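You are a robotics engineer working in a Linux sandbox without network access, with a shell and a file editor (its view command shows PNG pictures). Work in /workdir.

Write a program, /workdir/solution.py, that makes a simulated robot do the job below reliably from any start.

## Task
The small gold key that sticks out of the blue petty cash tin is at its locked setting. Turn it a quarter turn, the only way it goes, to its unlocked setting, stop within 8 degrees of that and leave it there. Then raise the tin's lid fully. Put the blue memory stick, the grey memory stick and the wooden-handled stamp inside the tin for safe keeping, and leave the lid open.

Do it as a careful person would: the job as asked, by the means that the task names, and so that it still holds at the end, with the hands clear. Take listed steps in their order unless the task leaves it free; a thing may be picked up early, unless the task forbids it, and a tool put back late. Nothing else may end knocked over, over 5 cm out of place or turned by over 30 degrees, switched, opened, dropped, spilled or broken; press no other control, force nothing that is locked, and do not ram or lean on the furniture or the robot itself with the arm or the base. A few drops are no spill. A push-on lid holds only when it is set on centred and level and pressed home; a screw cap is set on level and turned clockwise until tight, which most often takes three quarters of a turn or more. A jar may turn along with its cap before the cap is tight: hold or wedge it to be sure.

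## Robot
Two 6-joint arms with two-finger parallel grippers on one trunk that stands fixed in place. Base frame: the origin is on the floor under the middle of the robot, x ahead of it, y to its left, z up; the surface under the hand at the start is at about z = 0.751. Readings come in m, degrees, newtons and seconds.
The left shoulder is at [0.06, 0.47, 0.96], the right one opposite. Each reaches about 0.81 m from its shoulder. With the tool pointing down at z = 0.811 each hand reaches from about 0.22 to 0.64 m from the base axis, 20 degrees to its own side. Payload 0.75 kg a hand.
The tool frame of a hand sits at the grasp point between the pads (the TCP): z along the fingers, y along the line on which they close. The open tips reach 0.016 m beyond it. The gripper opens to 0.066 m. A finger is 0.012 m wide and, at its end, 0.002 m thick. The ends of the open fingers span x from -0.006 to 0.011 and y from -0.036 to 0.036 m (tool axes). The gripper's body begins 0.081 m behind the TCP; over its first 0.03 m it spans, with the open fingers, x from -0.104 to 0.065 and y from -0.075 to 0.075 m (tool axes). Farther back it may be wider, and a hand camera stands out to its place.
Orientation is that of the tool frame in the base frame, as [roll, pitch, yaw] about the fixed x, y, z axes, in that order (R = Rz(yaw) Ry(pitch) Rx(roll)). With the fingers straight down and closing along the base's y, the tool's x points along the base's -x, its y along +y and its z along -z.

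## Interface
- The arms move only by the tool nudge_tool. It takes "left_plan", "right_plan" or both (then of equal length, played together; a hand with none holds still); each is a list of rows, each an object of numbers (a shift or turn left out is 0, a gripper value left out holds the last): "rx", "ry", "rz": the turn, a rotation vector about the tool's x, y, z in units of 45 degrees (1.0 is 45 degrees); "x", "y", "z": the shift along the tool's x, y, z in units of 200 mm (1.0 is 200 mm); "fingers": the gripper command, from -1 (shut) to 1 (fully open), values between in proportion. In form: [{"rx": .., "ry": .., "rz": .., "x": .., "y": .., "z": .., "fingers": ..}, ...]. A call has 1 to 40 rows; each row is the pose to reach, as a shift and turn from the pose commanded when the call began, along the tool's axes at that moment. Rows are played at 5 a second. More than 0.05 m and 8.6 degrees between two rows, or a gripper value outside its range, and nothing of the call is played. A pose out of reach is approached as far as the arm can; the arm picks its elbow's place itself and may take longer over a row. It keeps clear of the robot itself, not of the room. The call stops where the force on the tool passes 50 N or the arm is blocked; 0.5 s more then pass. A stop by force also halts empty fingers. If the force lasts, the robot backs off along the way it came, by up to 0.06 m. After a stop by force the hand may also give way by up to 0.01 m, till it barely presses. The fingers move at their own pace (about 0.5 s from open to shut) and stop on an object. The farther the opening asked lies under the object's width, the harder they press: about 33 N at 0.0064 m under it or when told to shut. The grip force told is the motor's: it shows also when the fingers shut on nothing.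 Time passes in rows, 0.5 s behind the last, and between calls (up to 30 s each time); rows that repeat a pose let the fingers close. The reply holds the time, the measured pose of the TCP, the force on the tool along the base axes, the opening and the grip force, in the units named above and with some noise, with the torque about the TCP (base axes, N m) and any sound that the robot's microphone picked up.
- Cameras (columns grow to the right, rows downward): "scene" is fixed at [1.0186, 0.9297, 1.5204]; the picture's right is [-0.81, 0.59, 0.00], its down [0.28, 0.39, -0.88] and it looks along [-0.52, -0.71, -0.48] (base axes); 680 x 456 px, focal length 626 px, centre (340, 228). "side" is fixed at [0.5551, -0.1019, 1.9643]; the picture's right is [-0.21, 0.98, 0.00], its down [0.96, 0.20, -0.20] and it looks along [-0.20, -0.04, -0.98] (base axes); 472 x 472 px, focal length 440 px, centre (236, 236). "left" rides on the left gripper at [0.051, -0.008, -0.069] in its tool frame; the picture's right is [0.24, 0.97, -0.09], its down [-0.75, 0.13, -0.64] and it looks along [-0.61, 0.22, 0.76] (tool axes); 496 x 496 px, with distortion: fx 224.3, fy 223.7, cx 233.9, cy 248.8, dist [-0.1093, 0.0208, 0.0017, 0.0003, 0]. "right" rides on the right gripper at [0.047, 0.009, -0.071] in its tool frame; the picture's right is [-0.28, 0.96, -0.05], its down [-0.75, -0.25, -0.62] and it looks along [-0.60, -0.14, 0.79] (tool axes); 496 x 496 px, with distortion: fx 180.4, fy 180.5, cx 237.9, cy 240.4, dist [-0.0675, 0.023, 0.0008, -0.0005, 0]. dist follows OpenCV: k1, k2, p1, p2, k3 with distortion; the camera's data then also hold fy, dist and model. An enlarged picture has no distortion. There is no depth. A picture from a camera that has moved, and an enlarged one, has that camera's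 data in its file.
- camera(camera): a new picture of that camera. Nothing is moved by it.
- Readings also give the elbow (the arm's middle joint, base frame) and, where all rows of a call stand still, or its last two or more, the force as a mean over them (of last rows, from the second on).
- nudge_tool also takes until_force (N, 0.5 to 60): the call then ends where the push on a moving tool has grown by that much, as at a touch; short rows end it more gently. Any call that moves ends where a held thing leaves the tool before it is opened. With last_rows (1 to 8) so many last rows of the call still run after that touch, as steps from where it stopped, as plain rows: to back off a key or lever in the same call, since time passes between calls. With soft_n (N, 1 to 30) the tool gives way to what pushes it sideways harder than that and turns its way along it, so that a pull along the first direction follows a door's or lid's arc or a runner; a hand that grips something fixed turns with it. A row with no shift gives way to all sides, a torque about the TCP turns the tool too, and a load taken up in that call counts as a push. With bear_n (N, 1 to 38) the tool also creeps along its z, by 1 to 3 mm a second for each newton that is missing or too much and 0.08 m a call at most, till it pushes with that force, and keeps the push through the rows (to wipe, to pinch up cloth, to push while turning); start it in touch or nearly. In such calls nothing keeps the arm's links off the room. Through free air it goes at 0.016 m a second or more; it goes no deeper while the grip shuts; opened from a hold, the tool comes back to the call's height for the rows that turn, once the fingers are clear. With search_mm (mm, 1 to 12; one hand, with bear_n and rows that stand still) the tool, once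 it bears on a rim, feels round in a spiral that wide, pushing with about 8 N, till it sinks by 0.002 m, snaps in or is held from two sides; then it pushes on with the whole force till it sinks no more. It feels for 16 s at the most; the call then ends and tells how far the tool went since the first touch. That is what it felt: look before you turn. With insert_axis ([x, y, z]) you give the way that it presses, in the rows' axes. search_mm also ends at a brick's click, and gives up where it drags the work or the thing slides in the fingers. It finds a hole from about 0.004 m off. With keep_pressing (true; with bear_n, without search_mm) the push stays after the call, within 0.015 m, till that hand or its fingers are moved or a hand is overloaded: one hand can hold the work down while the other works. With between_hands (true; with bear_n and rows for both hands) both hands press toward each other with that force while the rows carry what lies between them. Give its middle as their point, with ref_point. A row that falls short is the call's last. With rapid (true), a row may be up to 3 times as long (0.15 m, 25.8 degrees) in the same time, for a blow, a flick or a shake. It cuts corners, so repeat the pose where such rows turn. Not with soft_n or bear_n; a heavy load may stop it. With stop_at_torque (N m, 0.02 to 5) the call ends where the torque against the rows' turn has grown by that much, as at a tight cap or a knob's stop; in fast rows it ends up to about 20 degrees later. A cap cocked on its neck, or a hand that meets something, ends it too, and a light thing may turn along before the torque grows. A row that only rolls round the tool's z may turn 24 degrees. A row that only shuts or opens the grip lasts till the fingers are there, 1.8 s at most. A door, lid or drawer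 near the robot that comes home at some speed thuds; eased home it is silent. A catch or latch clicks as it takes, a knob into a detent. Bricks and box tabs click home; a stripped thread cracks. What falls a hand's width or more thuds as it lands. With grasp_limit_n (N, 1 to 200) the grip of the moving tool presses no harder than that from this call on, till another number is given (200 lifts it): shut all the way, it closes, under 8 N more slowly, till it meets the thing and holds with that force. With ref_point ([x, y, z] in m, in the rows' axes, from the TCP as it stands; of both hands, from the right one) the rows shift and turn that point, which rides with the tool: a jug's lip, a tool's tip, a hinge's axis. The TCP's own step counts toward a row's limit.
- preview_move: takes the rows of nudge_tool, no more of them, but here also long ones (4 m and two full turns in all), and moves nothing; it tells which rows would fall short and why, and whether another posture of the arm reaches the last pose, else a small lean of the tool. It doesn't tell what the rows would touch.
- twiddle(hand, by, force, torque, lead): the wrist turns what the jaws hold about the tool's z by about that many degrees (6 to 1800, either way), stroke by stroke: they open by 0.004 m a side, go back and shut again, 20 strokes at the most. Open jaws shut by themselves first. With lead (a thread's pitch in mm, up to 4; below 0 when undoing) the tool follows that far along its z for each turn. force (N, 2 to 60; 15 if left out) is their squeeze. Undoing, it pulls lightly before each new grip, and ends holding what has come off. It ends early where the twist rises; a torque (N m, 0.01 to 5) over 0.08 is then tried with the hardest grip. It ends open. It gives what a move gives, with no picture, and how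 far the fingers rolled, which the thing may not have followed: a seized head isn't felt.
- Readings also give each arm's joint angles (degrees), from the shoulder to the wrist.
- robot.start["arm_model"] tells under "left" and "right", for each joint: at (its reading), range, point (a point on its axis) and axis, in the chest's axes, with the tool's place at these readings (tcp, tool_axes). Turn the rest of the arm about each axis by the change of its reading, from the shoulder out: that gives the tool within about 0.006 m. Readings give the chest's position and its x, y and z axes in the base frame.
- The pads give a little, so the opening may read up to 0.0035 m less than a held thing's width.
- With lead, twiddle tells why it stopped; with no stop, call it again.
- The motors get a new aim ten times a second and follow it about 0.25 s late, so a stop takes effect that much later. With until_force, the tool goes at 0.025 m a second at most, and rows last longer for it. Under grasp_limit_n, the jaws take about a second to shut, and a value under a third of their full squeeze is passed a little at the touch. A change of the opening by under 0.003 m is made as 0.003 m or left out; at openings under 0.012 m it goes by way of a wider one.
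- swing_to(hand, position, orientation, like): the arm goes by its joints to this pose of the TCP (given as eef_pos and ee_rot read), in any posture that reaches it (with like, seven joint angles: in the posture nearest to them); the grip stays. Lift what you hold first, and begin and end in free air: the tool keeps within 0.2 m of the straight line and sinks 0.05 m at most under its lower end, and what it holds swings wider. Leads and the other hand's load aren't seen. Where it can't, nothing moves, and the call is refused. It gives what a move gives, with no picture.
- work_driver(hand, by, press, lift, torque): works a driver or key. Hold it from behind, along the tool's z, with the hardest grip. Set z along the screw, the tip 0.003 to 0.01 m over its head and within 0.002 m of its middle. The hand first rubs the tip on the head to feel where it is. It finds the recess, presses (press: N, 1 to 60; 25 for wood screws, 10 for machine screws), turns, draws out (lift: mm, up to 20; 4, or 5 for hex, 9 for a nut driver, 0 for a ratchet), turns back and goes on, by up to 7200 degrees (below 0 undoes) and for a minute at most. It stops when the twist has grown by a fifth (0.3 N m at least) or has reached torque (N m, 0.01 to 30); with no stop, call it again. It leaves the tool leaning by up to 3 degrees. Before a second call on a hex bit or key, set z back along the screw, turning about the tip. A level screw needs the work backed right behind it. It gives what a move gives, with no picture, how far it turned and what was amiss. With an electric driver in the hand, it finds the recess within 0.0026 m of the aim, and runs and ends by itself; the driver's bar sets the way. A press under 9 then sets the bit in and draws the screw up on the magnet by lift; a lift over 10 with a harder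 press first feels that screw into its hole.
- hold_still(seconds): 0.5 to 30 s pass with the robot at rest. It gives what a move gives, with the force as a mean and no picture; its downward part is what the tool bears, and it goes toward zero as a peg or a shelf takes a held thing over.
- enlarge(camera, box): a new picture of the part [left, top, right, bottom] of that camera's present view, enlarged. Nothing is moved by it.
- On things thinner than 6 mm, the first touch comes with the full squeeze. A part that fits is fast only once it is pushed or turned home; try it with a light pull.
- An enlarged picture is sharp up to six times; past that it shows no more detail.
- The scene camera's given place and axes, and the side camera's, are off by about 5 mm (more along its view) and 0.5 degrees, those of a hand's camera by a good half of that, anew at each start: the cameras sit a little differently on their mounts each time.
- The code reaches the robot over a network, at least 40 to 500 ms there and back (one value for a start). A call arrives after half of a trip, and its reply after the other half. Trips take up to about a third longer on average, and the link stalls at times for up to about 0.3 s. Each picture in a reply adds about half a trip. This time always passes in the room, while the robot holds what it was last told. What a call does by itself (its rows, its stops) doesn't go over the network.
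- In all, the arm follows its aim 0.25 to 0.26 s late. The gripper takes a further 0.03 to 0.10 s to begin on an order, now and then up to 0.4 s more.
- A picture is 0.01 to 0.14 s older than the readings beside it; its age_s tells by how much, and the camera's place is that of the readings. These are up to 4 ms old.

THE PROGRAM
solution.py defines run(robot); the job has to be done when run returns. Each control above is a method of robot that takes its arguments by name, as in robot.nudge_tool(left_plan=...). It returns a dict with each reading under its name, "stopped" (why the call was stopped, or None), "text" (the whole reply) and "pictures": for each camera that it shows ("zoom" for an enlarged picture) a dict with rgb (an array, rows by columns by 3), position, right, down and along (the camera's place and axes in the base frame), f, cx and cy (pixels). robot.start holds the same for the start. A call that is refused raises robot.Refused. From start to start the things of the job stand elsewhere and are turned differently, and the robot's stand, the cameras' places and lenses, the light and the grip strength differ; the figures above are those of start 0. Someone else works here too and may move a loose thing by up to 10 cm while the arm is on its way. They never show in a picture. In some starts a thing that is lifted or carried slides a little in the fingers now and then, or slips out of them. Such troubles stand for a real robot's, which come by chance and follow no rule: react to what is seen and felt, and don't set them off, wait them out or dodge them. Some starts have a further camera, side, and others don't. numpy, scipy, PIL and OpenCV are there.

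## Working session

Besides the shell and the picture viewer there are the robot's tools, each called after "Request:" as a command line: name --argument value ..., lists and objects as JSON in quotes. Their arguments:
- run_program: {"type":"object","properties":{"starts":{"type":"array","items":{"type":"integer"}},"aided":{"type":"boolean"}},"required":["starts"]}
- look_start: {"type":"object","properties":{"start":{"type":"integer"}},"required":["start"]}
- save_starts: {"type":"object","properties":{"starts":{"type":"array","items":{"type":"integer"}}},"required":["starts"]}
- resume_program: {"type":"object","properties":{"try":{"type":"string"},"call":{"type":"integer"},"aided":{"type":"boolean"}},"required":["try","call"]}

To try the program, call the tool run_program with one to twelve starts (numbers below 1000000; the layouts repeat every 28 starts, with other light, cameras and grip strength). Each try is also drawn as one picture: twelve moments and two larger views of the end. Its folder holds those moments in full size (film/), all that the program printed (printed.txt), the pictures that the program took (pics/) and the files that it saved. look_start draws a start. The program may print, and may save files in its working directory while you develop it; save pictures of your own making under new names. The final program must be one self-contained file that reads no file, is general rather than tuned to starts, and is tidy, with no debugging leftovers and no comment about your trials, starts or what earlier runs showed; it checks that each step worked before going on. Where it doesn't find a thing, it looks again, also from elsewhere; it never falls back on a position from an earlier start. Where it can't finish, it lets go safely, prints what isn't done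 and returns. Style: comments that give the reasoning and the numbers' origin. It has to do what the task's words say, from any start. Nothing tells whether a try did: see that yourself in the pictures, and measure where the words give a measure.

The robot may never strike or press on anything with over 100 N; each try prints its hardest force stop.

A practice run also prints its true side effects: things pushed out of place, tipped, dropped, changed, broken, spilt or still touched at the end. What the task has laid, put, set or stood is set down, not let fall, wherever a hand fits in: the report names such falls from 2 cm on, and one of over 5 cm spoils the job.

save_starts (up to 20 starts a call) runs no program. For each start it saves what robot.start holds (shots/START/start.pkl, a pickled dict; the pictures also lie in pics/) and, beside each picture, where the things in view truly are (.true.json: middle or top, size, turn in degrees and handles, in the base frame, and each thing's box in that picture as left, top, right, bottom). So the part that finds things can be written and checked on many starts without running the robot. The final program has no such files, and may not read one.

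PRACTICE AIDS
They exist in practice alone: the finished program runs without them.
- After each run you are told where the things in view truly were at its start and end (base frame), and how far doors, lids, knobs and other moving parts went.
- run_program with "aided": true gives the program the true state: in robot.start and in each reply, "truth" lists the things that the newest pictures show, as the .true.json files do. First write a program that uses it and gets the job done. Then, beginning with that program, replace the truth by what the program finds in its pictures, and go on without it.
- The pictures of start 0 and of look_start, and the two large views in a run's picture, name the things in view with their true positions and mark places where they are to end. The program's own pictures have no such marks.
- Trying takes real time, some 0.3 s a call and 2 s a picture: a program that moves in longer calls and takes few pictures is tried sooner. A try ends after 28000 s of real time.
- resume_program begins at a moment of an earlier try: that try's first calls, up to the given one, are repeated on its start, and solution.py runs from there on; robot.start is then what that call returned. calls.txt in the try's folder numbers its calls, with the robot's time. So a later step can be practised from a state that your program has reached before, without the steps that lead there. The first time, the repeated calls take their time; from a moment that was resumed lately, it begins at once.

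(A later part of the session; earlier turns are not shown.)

View /tmp/retry_70018.png

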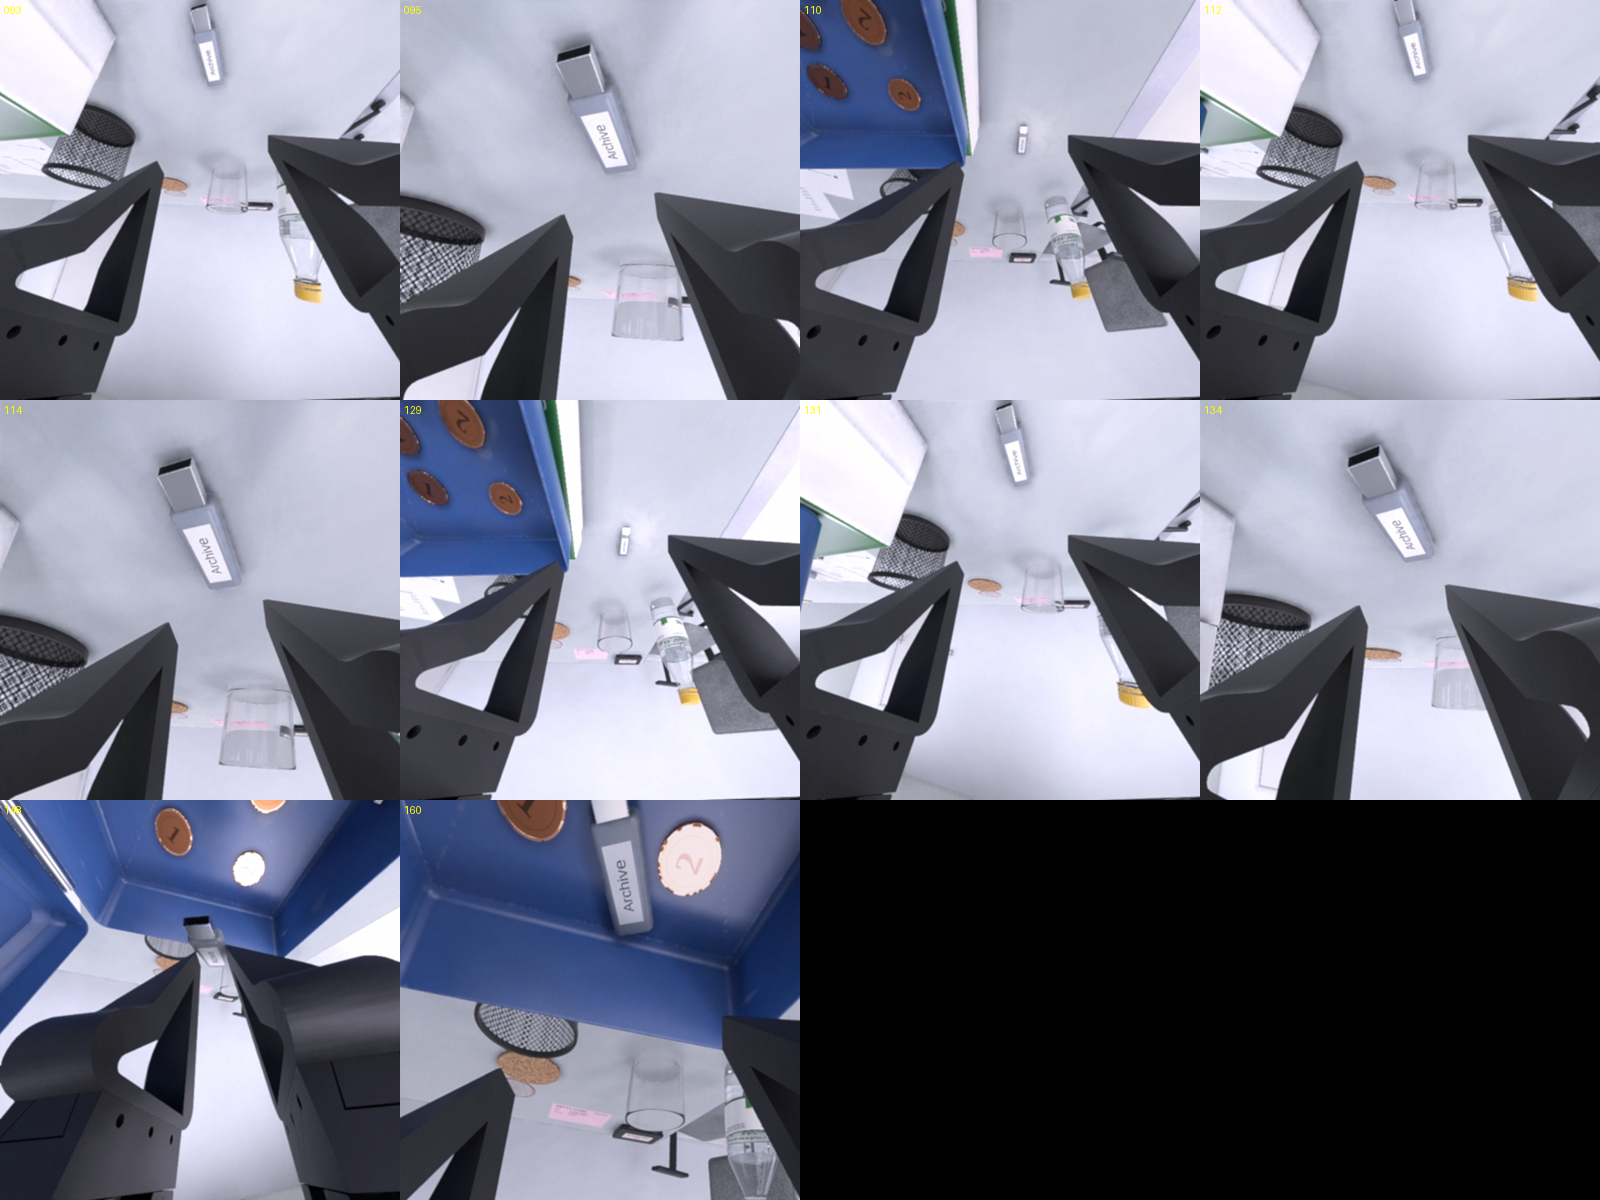

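View /tmp/retry_140008.png

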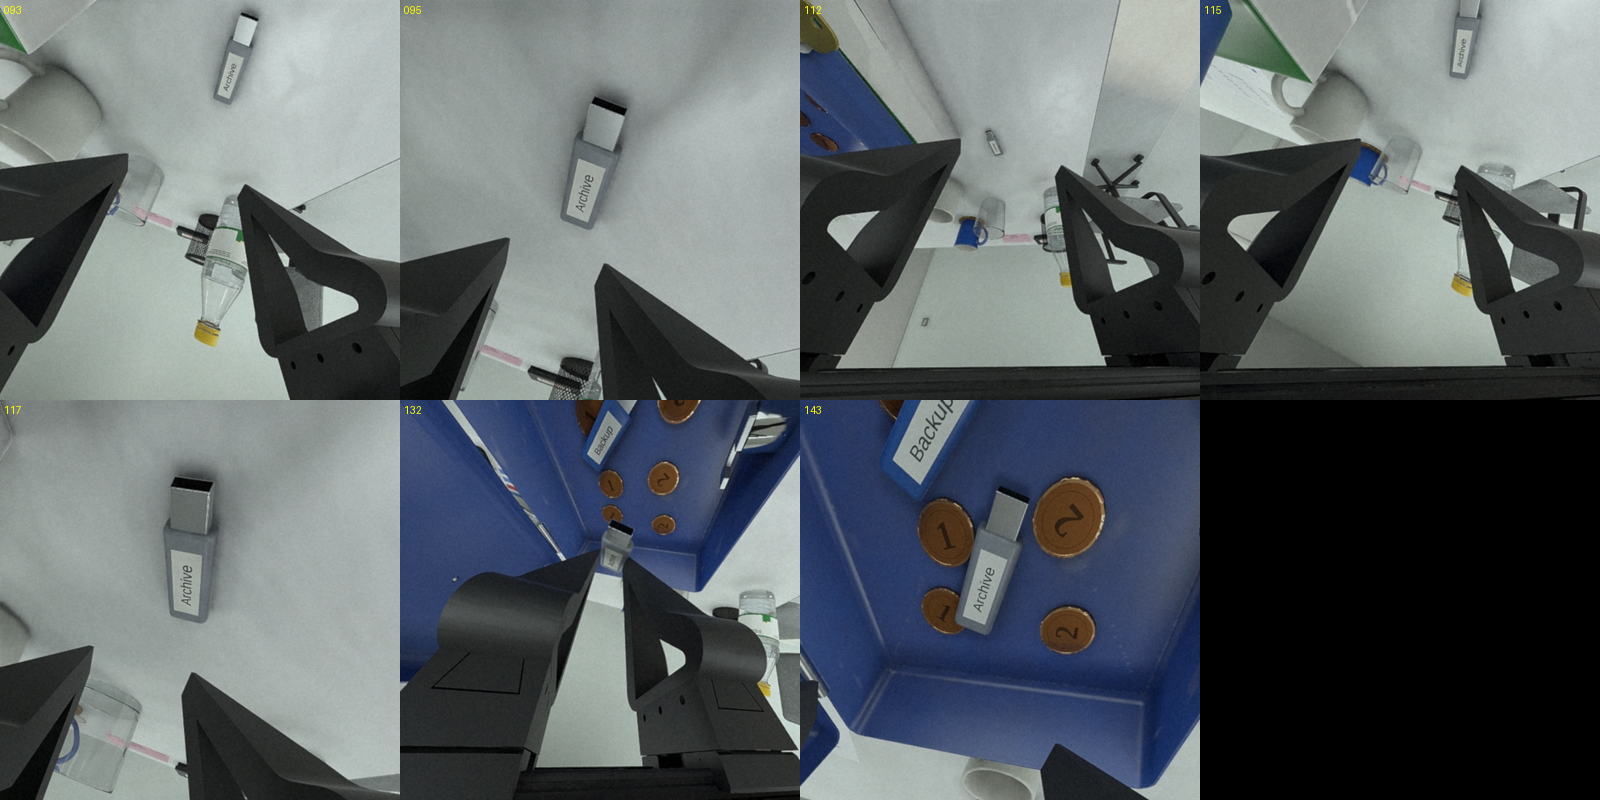

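```bash
cd /workdir && tail -16 runs/061_start770016/calls.txt; ls runs/061_start770016/pics | grep png | tail -6; python3 - <<'E'
from PIL import Image, ImageDraw
import glob
fs=sorted(glob.glob('runs/061_start770016/pics/*_zoom.png'))
fs=fs[9:12]+fs[-5:]
W=400
S=Image.new('RGB',(W*4,W*2))
for i,f in enumerate(fs):
    im=Image.open(f).convert('RGB'); im.thumbnail((W,W))
    ImageDraw.Draw(im).text((4,4),f[-12:-9],fill=(255,0,0))
    S.paste(im,(W*(i%4),W*(i//4)))
S.save('/tmp/end_770016.png')
E
sed -n 300,455p src/60_job.py
```

```text
121 206.5 s nudge_tool
122 206.8 s enlarge
123 211.2 s nudge_tool
124 211.6 s enlarge
125 216.2 s nudge_tool
126 216.5 s enlarge
127 221.3 s nudge_tool
128 221.7 s enlarge
129 223.9 s nudge_tool
130 225.2 s nudge_tool
131 228.4 s nudge_tool
132 230.1 s nudge_tool
133 231.3 s nudge_tool
134 232.8 s nudge_tool
135 233.2 s enlarge
136 240.5 s nudge_tool
139_zoom.png
149_zoom.png
151_zoom.png
154_zoom.png
156_zoom.png
164_zoom.png

    def leave_key(self, plan, back):
        """Let go of the key, maybe draw back, and look. Gives the plan for going on, and its angle."""
        swung = abs(plan[1]) > 2  # a leaning hand swings the tin round to it
        self.arm.grip(0.04)
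        if back or swung:
            self.arm.move(self.arm.raised(self.arm.now, self.belief.tin.R @ Y * 0.025), speed=0.06)
        if swung:
            self.belief.loosen(Belief.TIN, [0.015, 0.015, 0, 6])
            return self.face_key()
        angle = self.measure(Belief.KEY_ANGLE, KEY_RESTS)
        return self.plan_key(self.arm)[0], angle

    def free_lock(self, plan, crank):
        """Try to get the lock past its first 10 degrees, where it is stiff.

        The key winds up in its slot and passes on the most, 0.35 N m, at about 45 degrees; much
        farther on it would twist out. Tilted down in the slot and pushed aside, it also works as a
        crank. A crank of 1 presses down with some 7 N, which keeps the tin from sliding.
        """
        arm, slot = self.arm, self.belief.tin * level_pose(LOCK - 0.005 * Y, 0)
        # Pushing in by 2 mm keeps the key home. A hand that swings the tin pushes farther, so
        # that no corner of it comes out over the things on the desk.
        push = max(0.002, HALF_LENGTH * np.radians(abs(plan[1]) - 1))

        def hand(angle, down=0.0, aside=0.0):
            tilt = [-10 * min(crank, 1) * down, 0, 8 * np.sqrt(crank) * aside]
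            load = slot.R @ [-0.006 * aside, 0, -0.01 * down] * crank
            return turned(self.key_pose(*plan, angle, -push), slot, tilt).shifted(load)
        stroke = [hand(0, 0.7), hand(14, 1, 0.3), hand(38, 1, 0.8), hand(62, 1, 1), hand(42, 0.5, 0.5), hand(38)]
        if crank and self.choose(lambda: stroke, [(0, ())], self.ground_boxes(), 0)[1] > 1.5 * TOUCH:
            return plan, 0
        self.take_key(plan, 0)
        arm.play(arm.solve(stroke), rapid=True)
        stuck = arm.twist > 0.08
        if stuck:  # unwind the key, or it may stay wedged
            arm.play(arm.solve([hand(20), hand(0)]), rapid=True)
        plan, angle = self.leave_key(plan, back=False)
        return plan, angle if stuck else max(angle, KEY_SLACK)

    def turn_to_stop(self, plan, angle):
        """Turn the key well up against the lock's stop, and back to where no twist is left in it.

        The lock trails the hand by 12 degrees, and 20 more wind the key up to 0.3 N m. If they
        don't, the key has slipped round in its slot, and it goes all the way back.
        """
        hand = partial(self.key_pose, *plan, back=-0.002)
        self.take_key(plan, min(angle, 98))
        self.arm.move(*[hand(to) for to in (*range(int(angle), 122, 7), 122, 122, 122)], speed=0.16)
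        self.key_at_stop = self.arm.twist > 0.17
        self.arm.move(*[hand(to) for to in range(114, 97 if self.key_at_stop else 0, -8)], speed=0.17)
        return self.leave_key(plan, back=True)

    @property
    def unlocked(self):
        """A picture gives the key's angle only within some 12 degrees, so the stop has to set it."""
        return self.key_at_stop and self.belief.x[Belief.KEY_ANGLE] > 90 - 12

    def turn_key(self):
        plan, angle = self.face_key()
        while not self.unlocked:
            crank = next(self.cranks, None)
            if crank is None:
                raise Hopeless("the key won't turn")
            if angle < KEY_SLACK:
                plan, angle = self.free_lock(plan, crank)
            if angle >= KEY_SLACK:
                plan, angle = self.turn_to_stop(plan, angle)

    # ------------------------------------------------------------ the lid

    def lip_pose(self, yaws, angle, back=0.0):
        """The hand with its fingertips at an angle on the arc of the lid's lip, or drawn back.

        Up to HOOKED the shut tips sit in the corner under the lip; once the lid leans on them only
        lightly, they slide 25 mm aside, and the hand slants the same way, clear of the lock's keeper.
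        From FORKED on the fingers lie flat along both sides of the lid's wall, LEAD beyond its edge.
        """
        pitch = np.interp(angle, [HOOKED, FORKED, 180], [0, FORKED - LEAD - 88, 180 - LEAD - 88])
        R = rot(X, pitch) @ rot(UP, np.interp(angle, [20, HOOKED], yaws)) @ rot(Y, 90) @ FACING
        aside = np.interp(angle, [45, HOOKED], [0, -0.025 * np.sign(yaws[1])])
        radius = np.interp(angle, [33, 45], [0.171, 0.173])
        pose = tips_at(self.belief.placed(HINGE + rot(X, angle) @ [aside, radius, 0.0005]), self.belief.tin.R @ R)
        return pose.shifted(-pose.R[:, 2] * back)

    def plan_lid(self):
        """The hand's pose as a function of the angle on the lid's arc, whose very end may be out of reach."""
        def path(short, *yaws):
            angles = np.linspace(0, LID_OPEN + LEAD - short, 14)
            return [self.lip_pose(yaws, 0, 0.035)] + [self.lip_pose(yaws, angle) for angle in angles]
        ways = itertools.product(range(0, 13, 3), range(-16, 33, 8), (-30, -20, -10, *range(10, 51, 5)))
        return partial(self.lip_pose, self.choose(path, priced(ways, [2, 12, 20]), self.ground_boxes(), 0)[0][1:])

    def hook_lid(self, hand):
        """Lift the shut lid by its lip till it is nearly upright, following its arc: the tin slides at 2 N."""
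        arm = self.arm
        arm.move(hand(-1.8, 0.035), width=0)
        self.check_tin()
        arm.move(hand(-1.8), speed=0.04)
        arm.settle(hand(-1.8))
        # A lid that sticks would lift the tin with it. Spread between the lip and the
        # lock 15 mm below it, the fingers prise it off by 5 degrees.
        arm.move(hand(0), hand(2))
        arm.move(hand(3), hand(4), hand(5.5), width=0.03)
        arm.move(hand(10), width=0)
        if self.measure(Belief.LID_ANGLE, [8]) < 3:
            arm.move(hand(-1.8), speed=0.03)
            raise Failure("the lid doesn't rise")
        arm.move(*map(hand, np.linspace(13, HOOKED, 18)))
        arm.grip(0.026)  # the lid's edge sinks in between the fingers

    def ease_lid(self, hand, angle):
        """Pinch the lid's front wall, so lightly that no twist is forced on the tin, and lead it to its stop."""
        arm = self.arm
        arm.move(hand(angle), speed=0.07)
        if arm.now.gap(hand(angle))[0] < 0.008:  # a snagged hand bears the tin and sags twice as far
            arm.grip(0, force=6)
        if not 0.006 < arm.width < 0.02:  # lip and wall are 10 mm thick
            if angle == FORKED:
                arm.move(*map(hand, range(HOOKED, 15, -5)))
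            raise Failure("the fingers didn't get hold of the lid")
        arc = map(hand, np.linspace(angle, LID_OPEN + LEAD, 16)[1:])
        arm.move(*itertools.takewhile(arm.reaches, arc))
        arm.grip(0.034)
        arm.move(arm.raised(arm.now, -0.07 * arm.now.R[:, 2]), speed=0.07)

    @property
    def opened(self):
        return self.belief.x[Belief.LID_ANGLE] > LID_OPEN - 4

    def raise_lid(self):
        """Past 77 degrees the lid would fall open by itself, and its knock can tip the tin over."""
        for _ in range(4):
            if self.opened:
                return
            hand, angle = self.plan_lid(), self.belief.x[Belief.LID_ANGLE]
            if angle > 70:
                self.travel(hand(angle, 0.04), 0.026)
                self.ease_lid(hand, angle + LEAD)
            else:
                self.hook_lid(hand)
                self.ease_lid(hand, FORKED)
            self.survey()
        raise Failure("the lid doesn't stay open")

    # ------------------------------------------------------------ the loose things

    def in_tin(self, places):
        return np.all(np.abs(self.belief.tin.local(places)[..., :2]) < [HALF_LENGTH, HALF_DEPTH], -1)

    def sightings(self, thing, view, centre, radius):
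        """Where a view may show a thing, within a radius of a point: poses with their scores."""
        tin, eye = self.belief.tin, view.pose.p

        def on_reams(places):
            return np.all(np.abs(self.reams.local(places)[..., :2]) < REAMS[:2], -1)
```

View /workdir/runs/061_start770016/film.png

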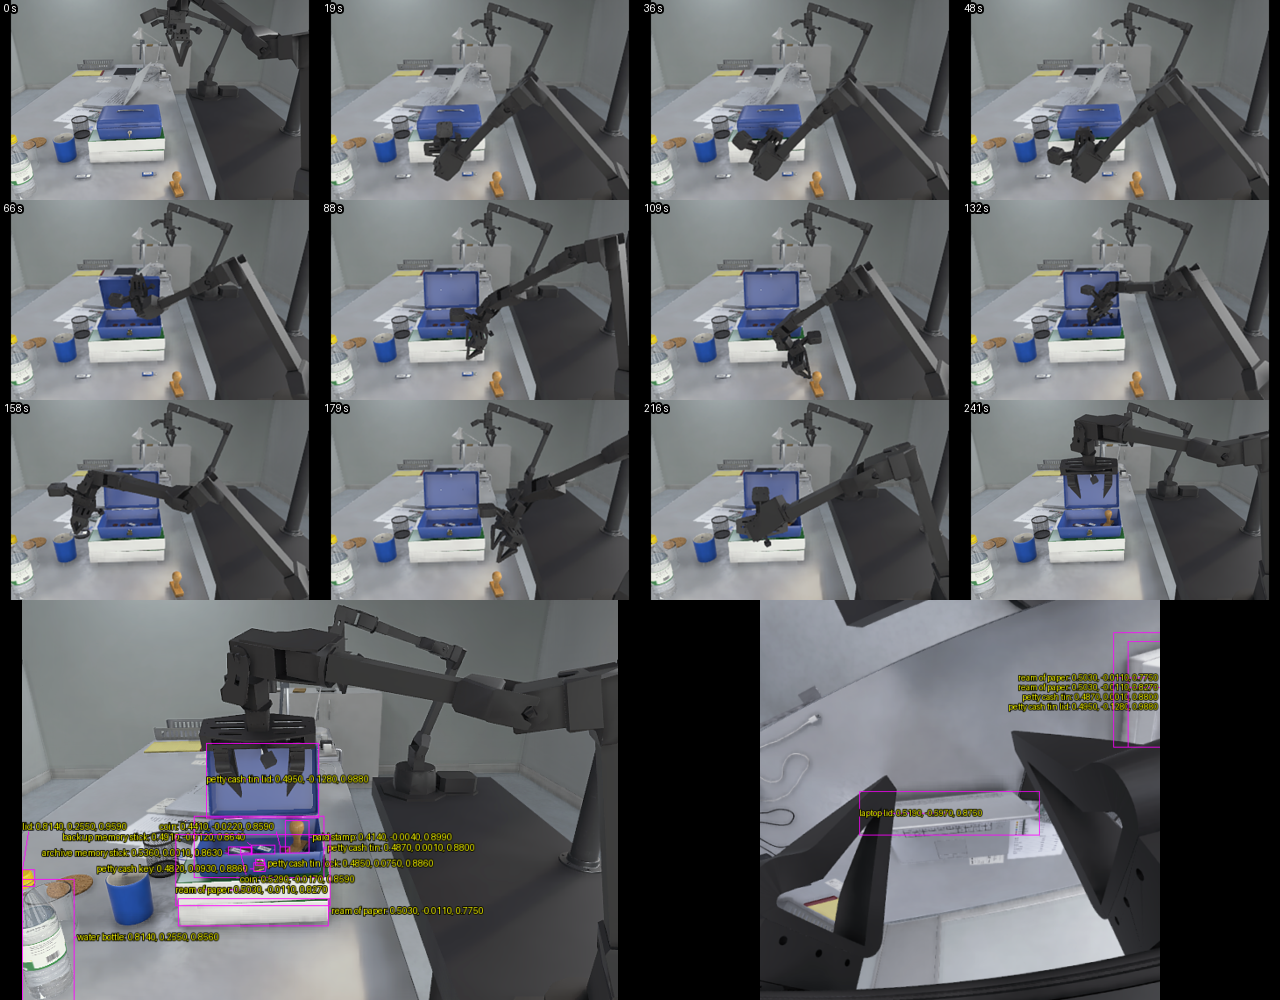

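View /tmp/end_770016.png

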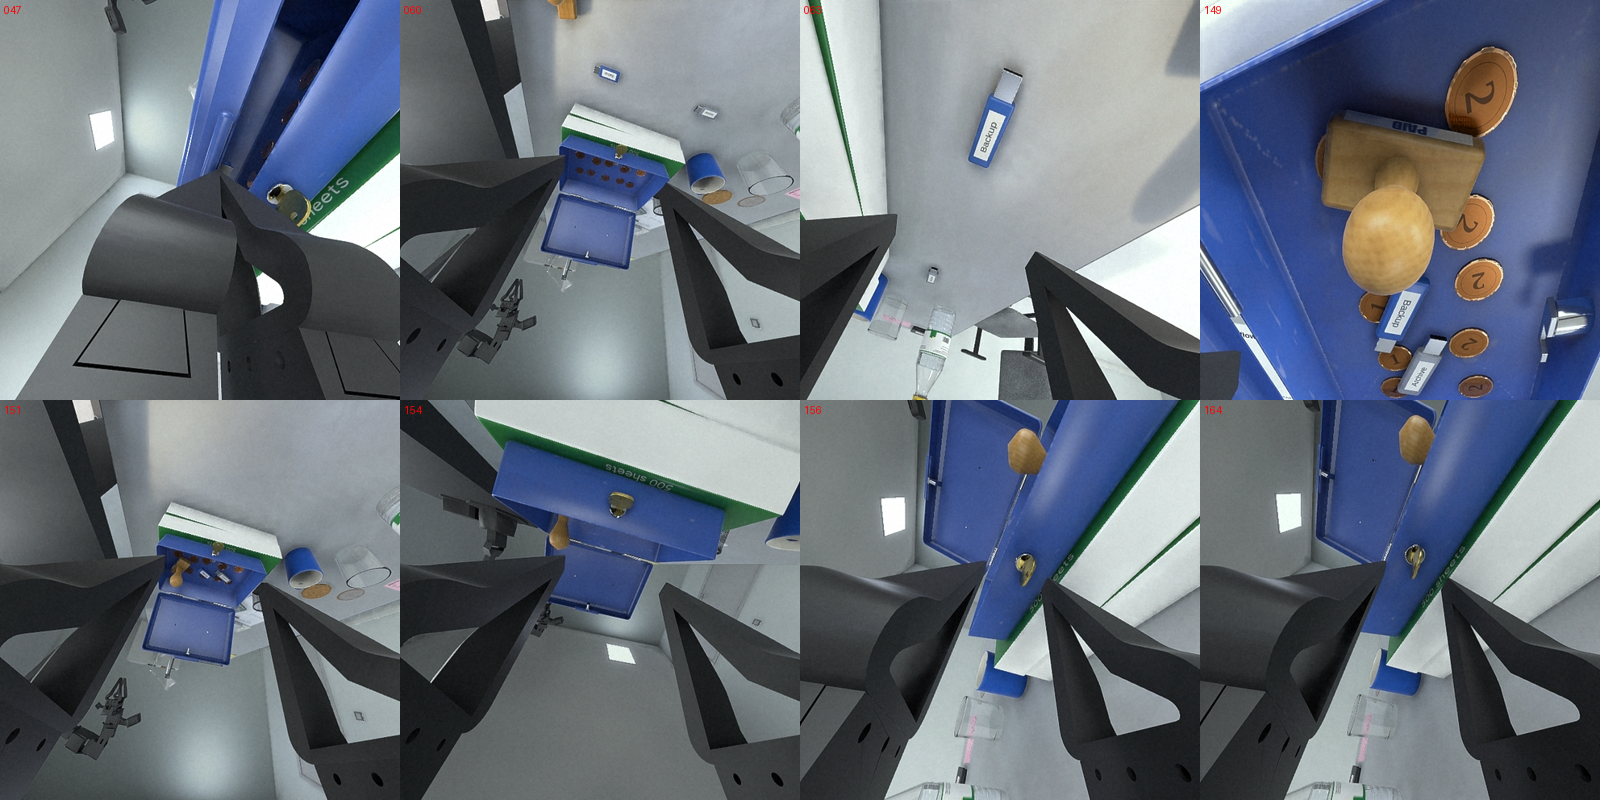

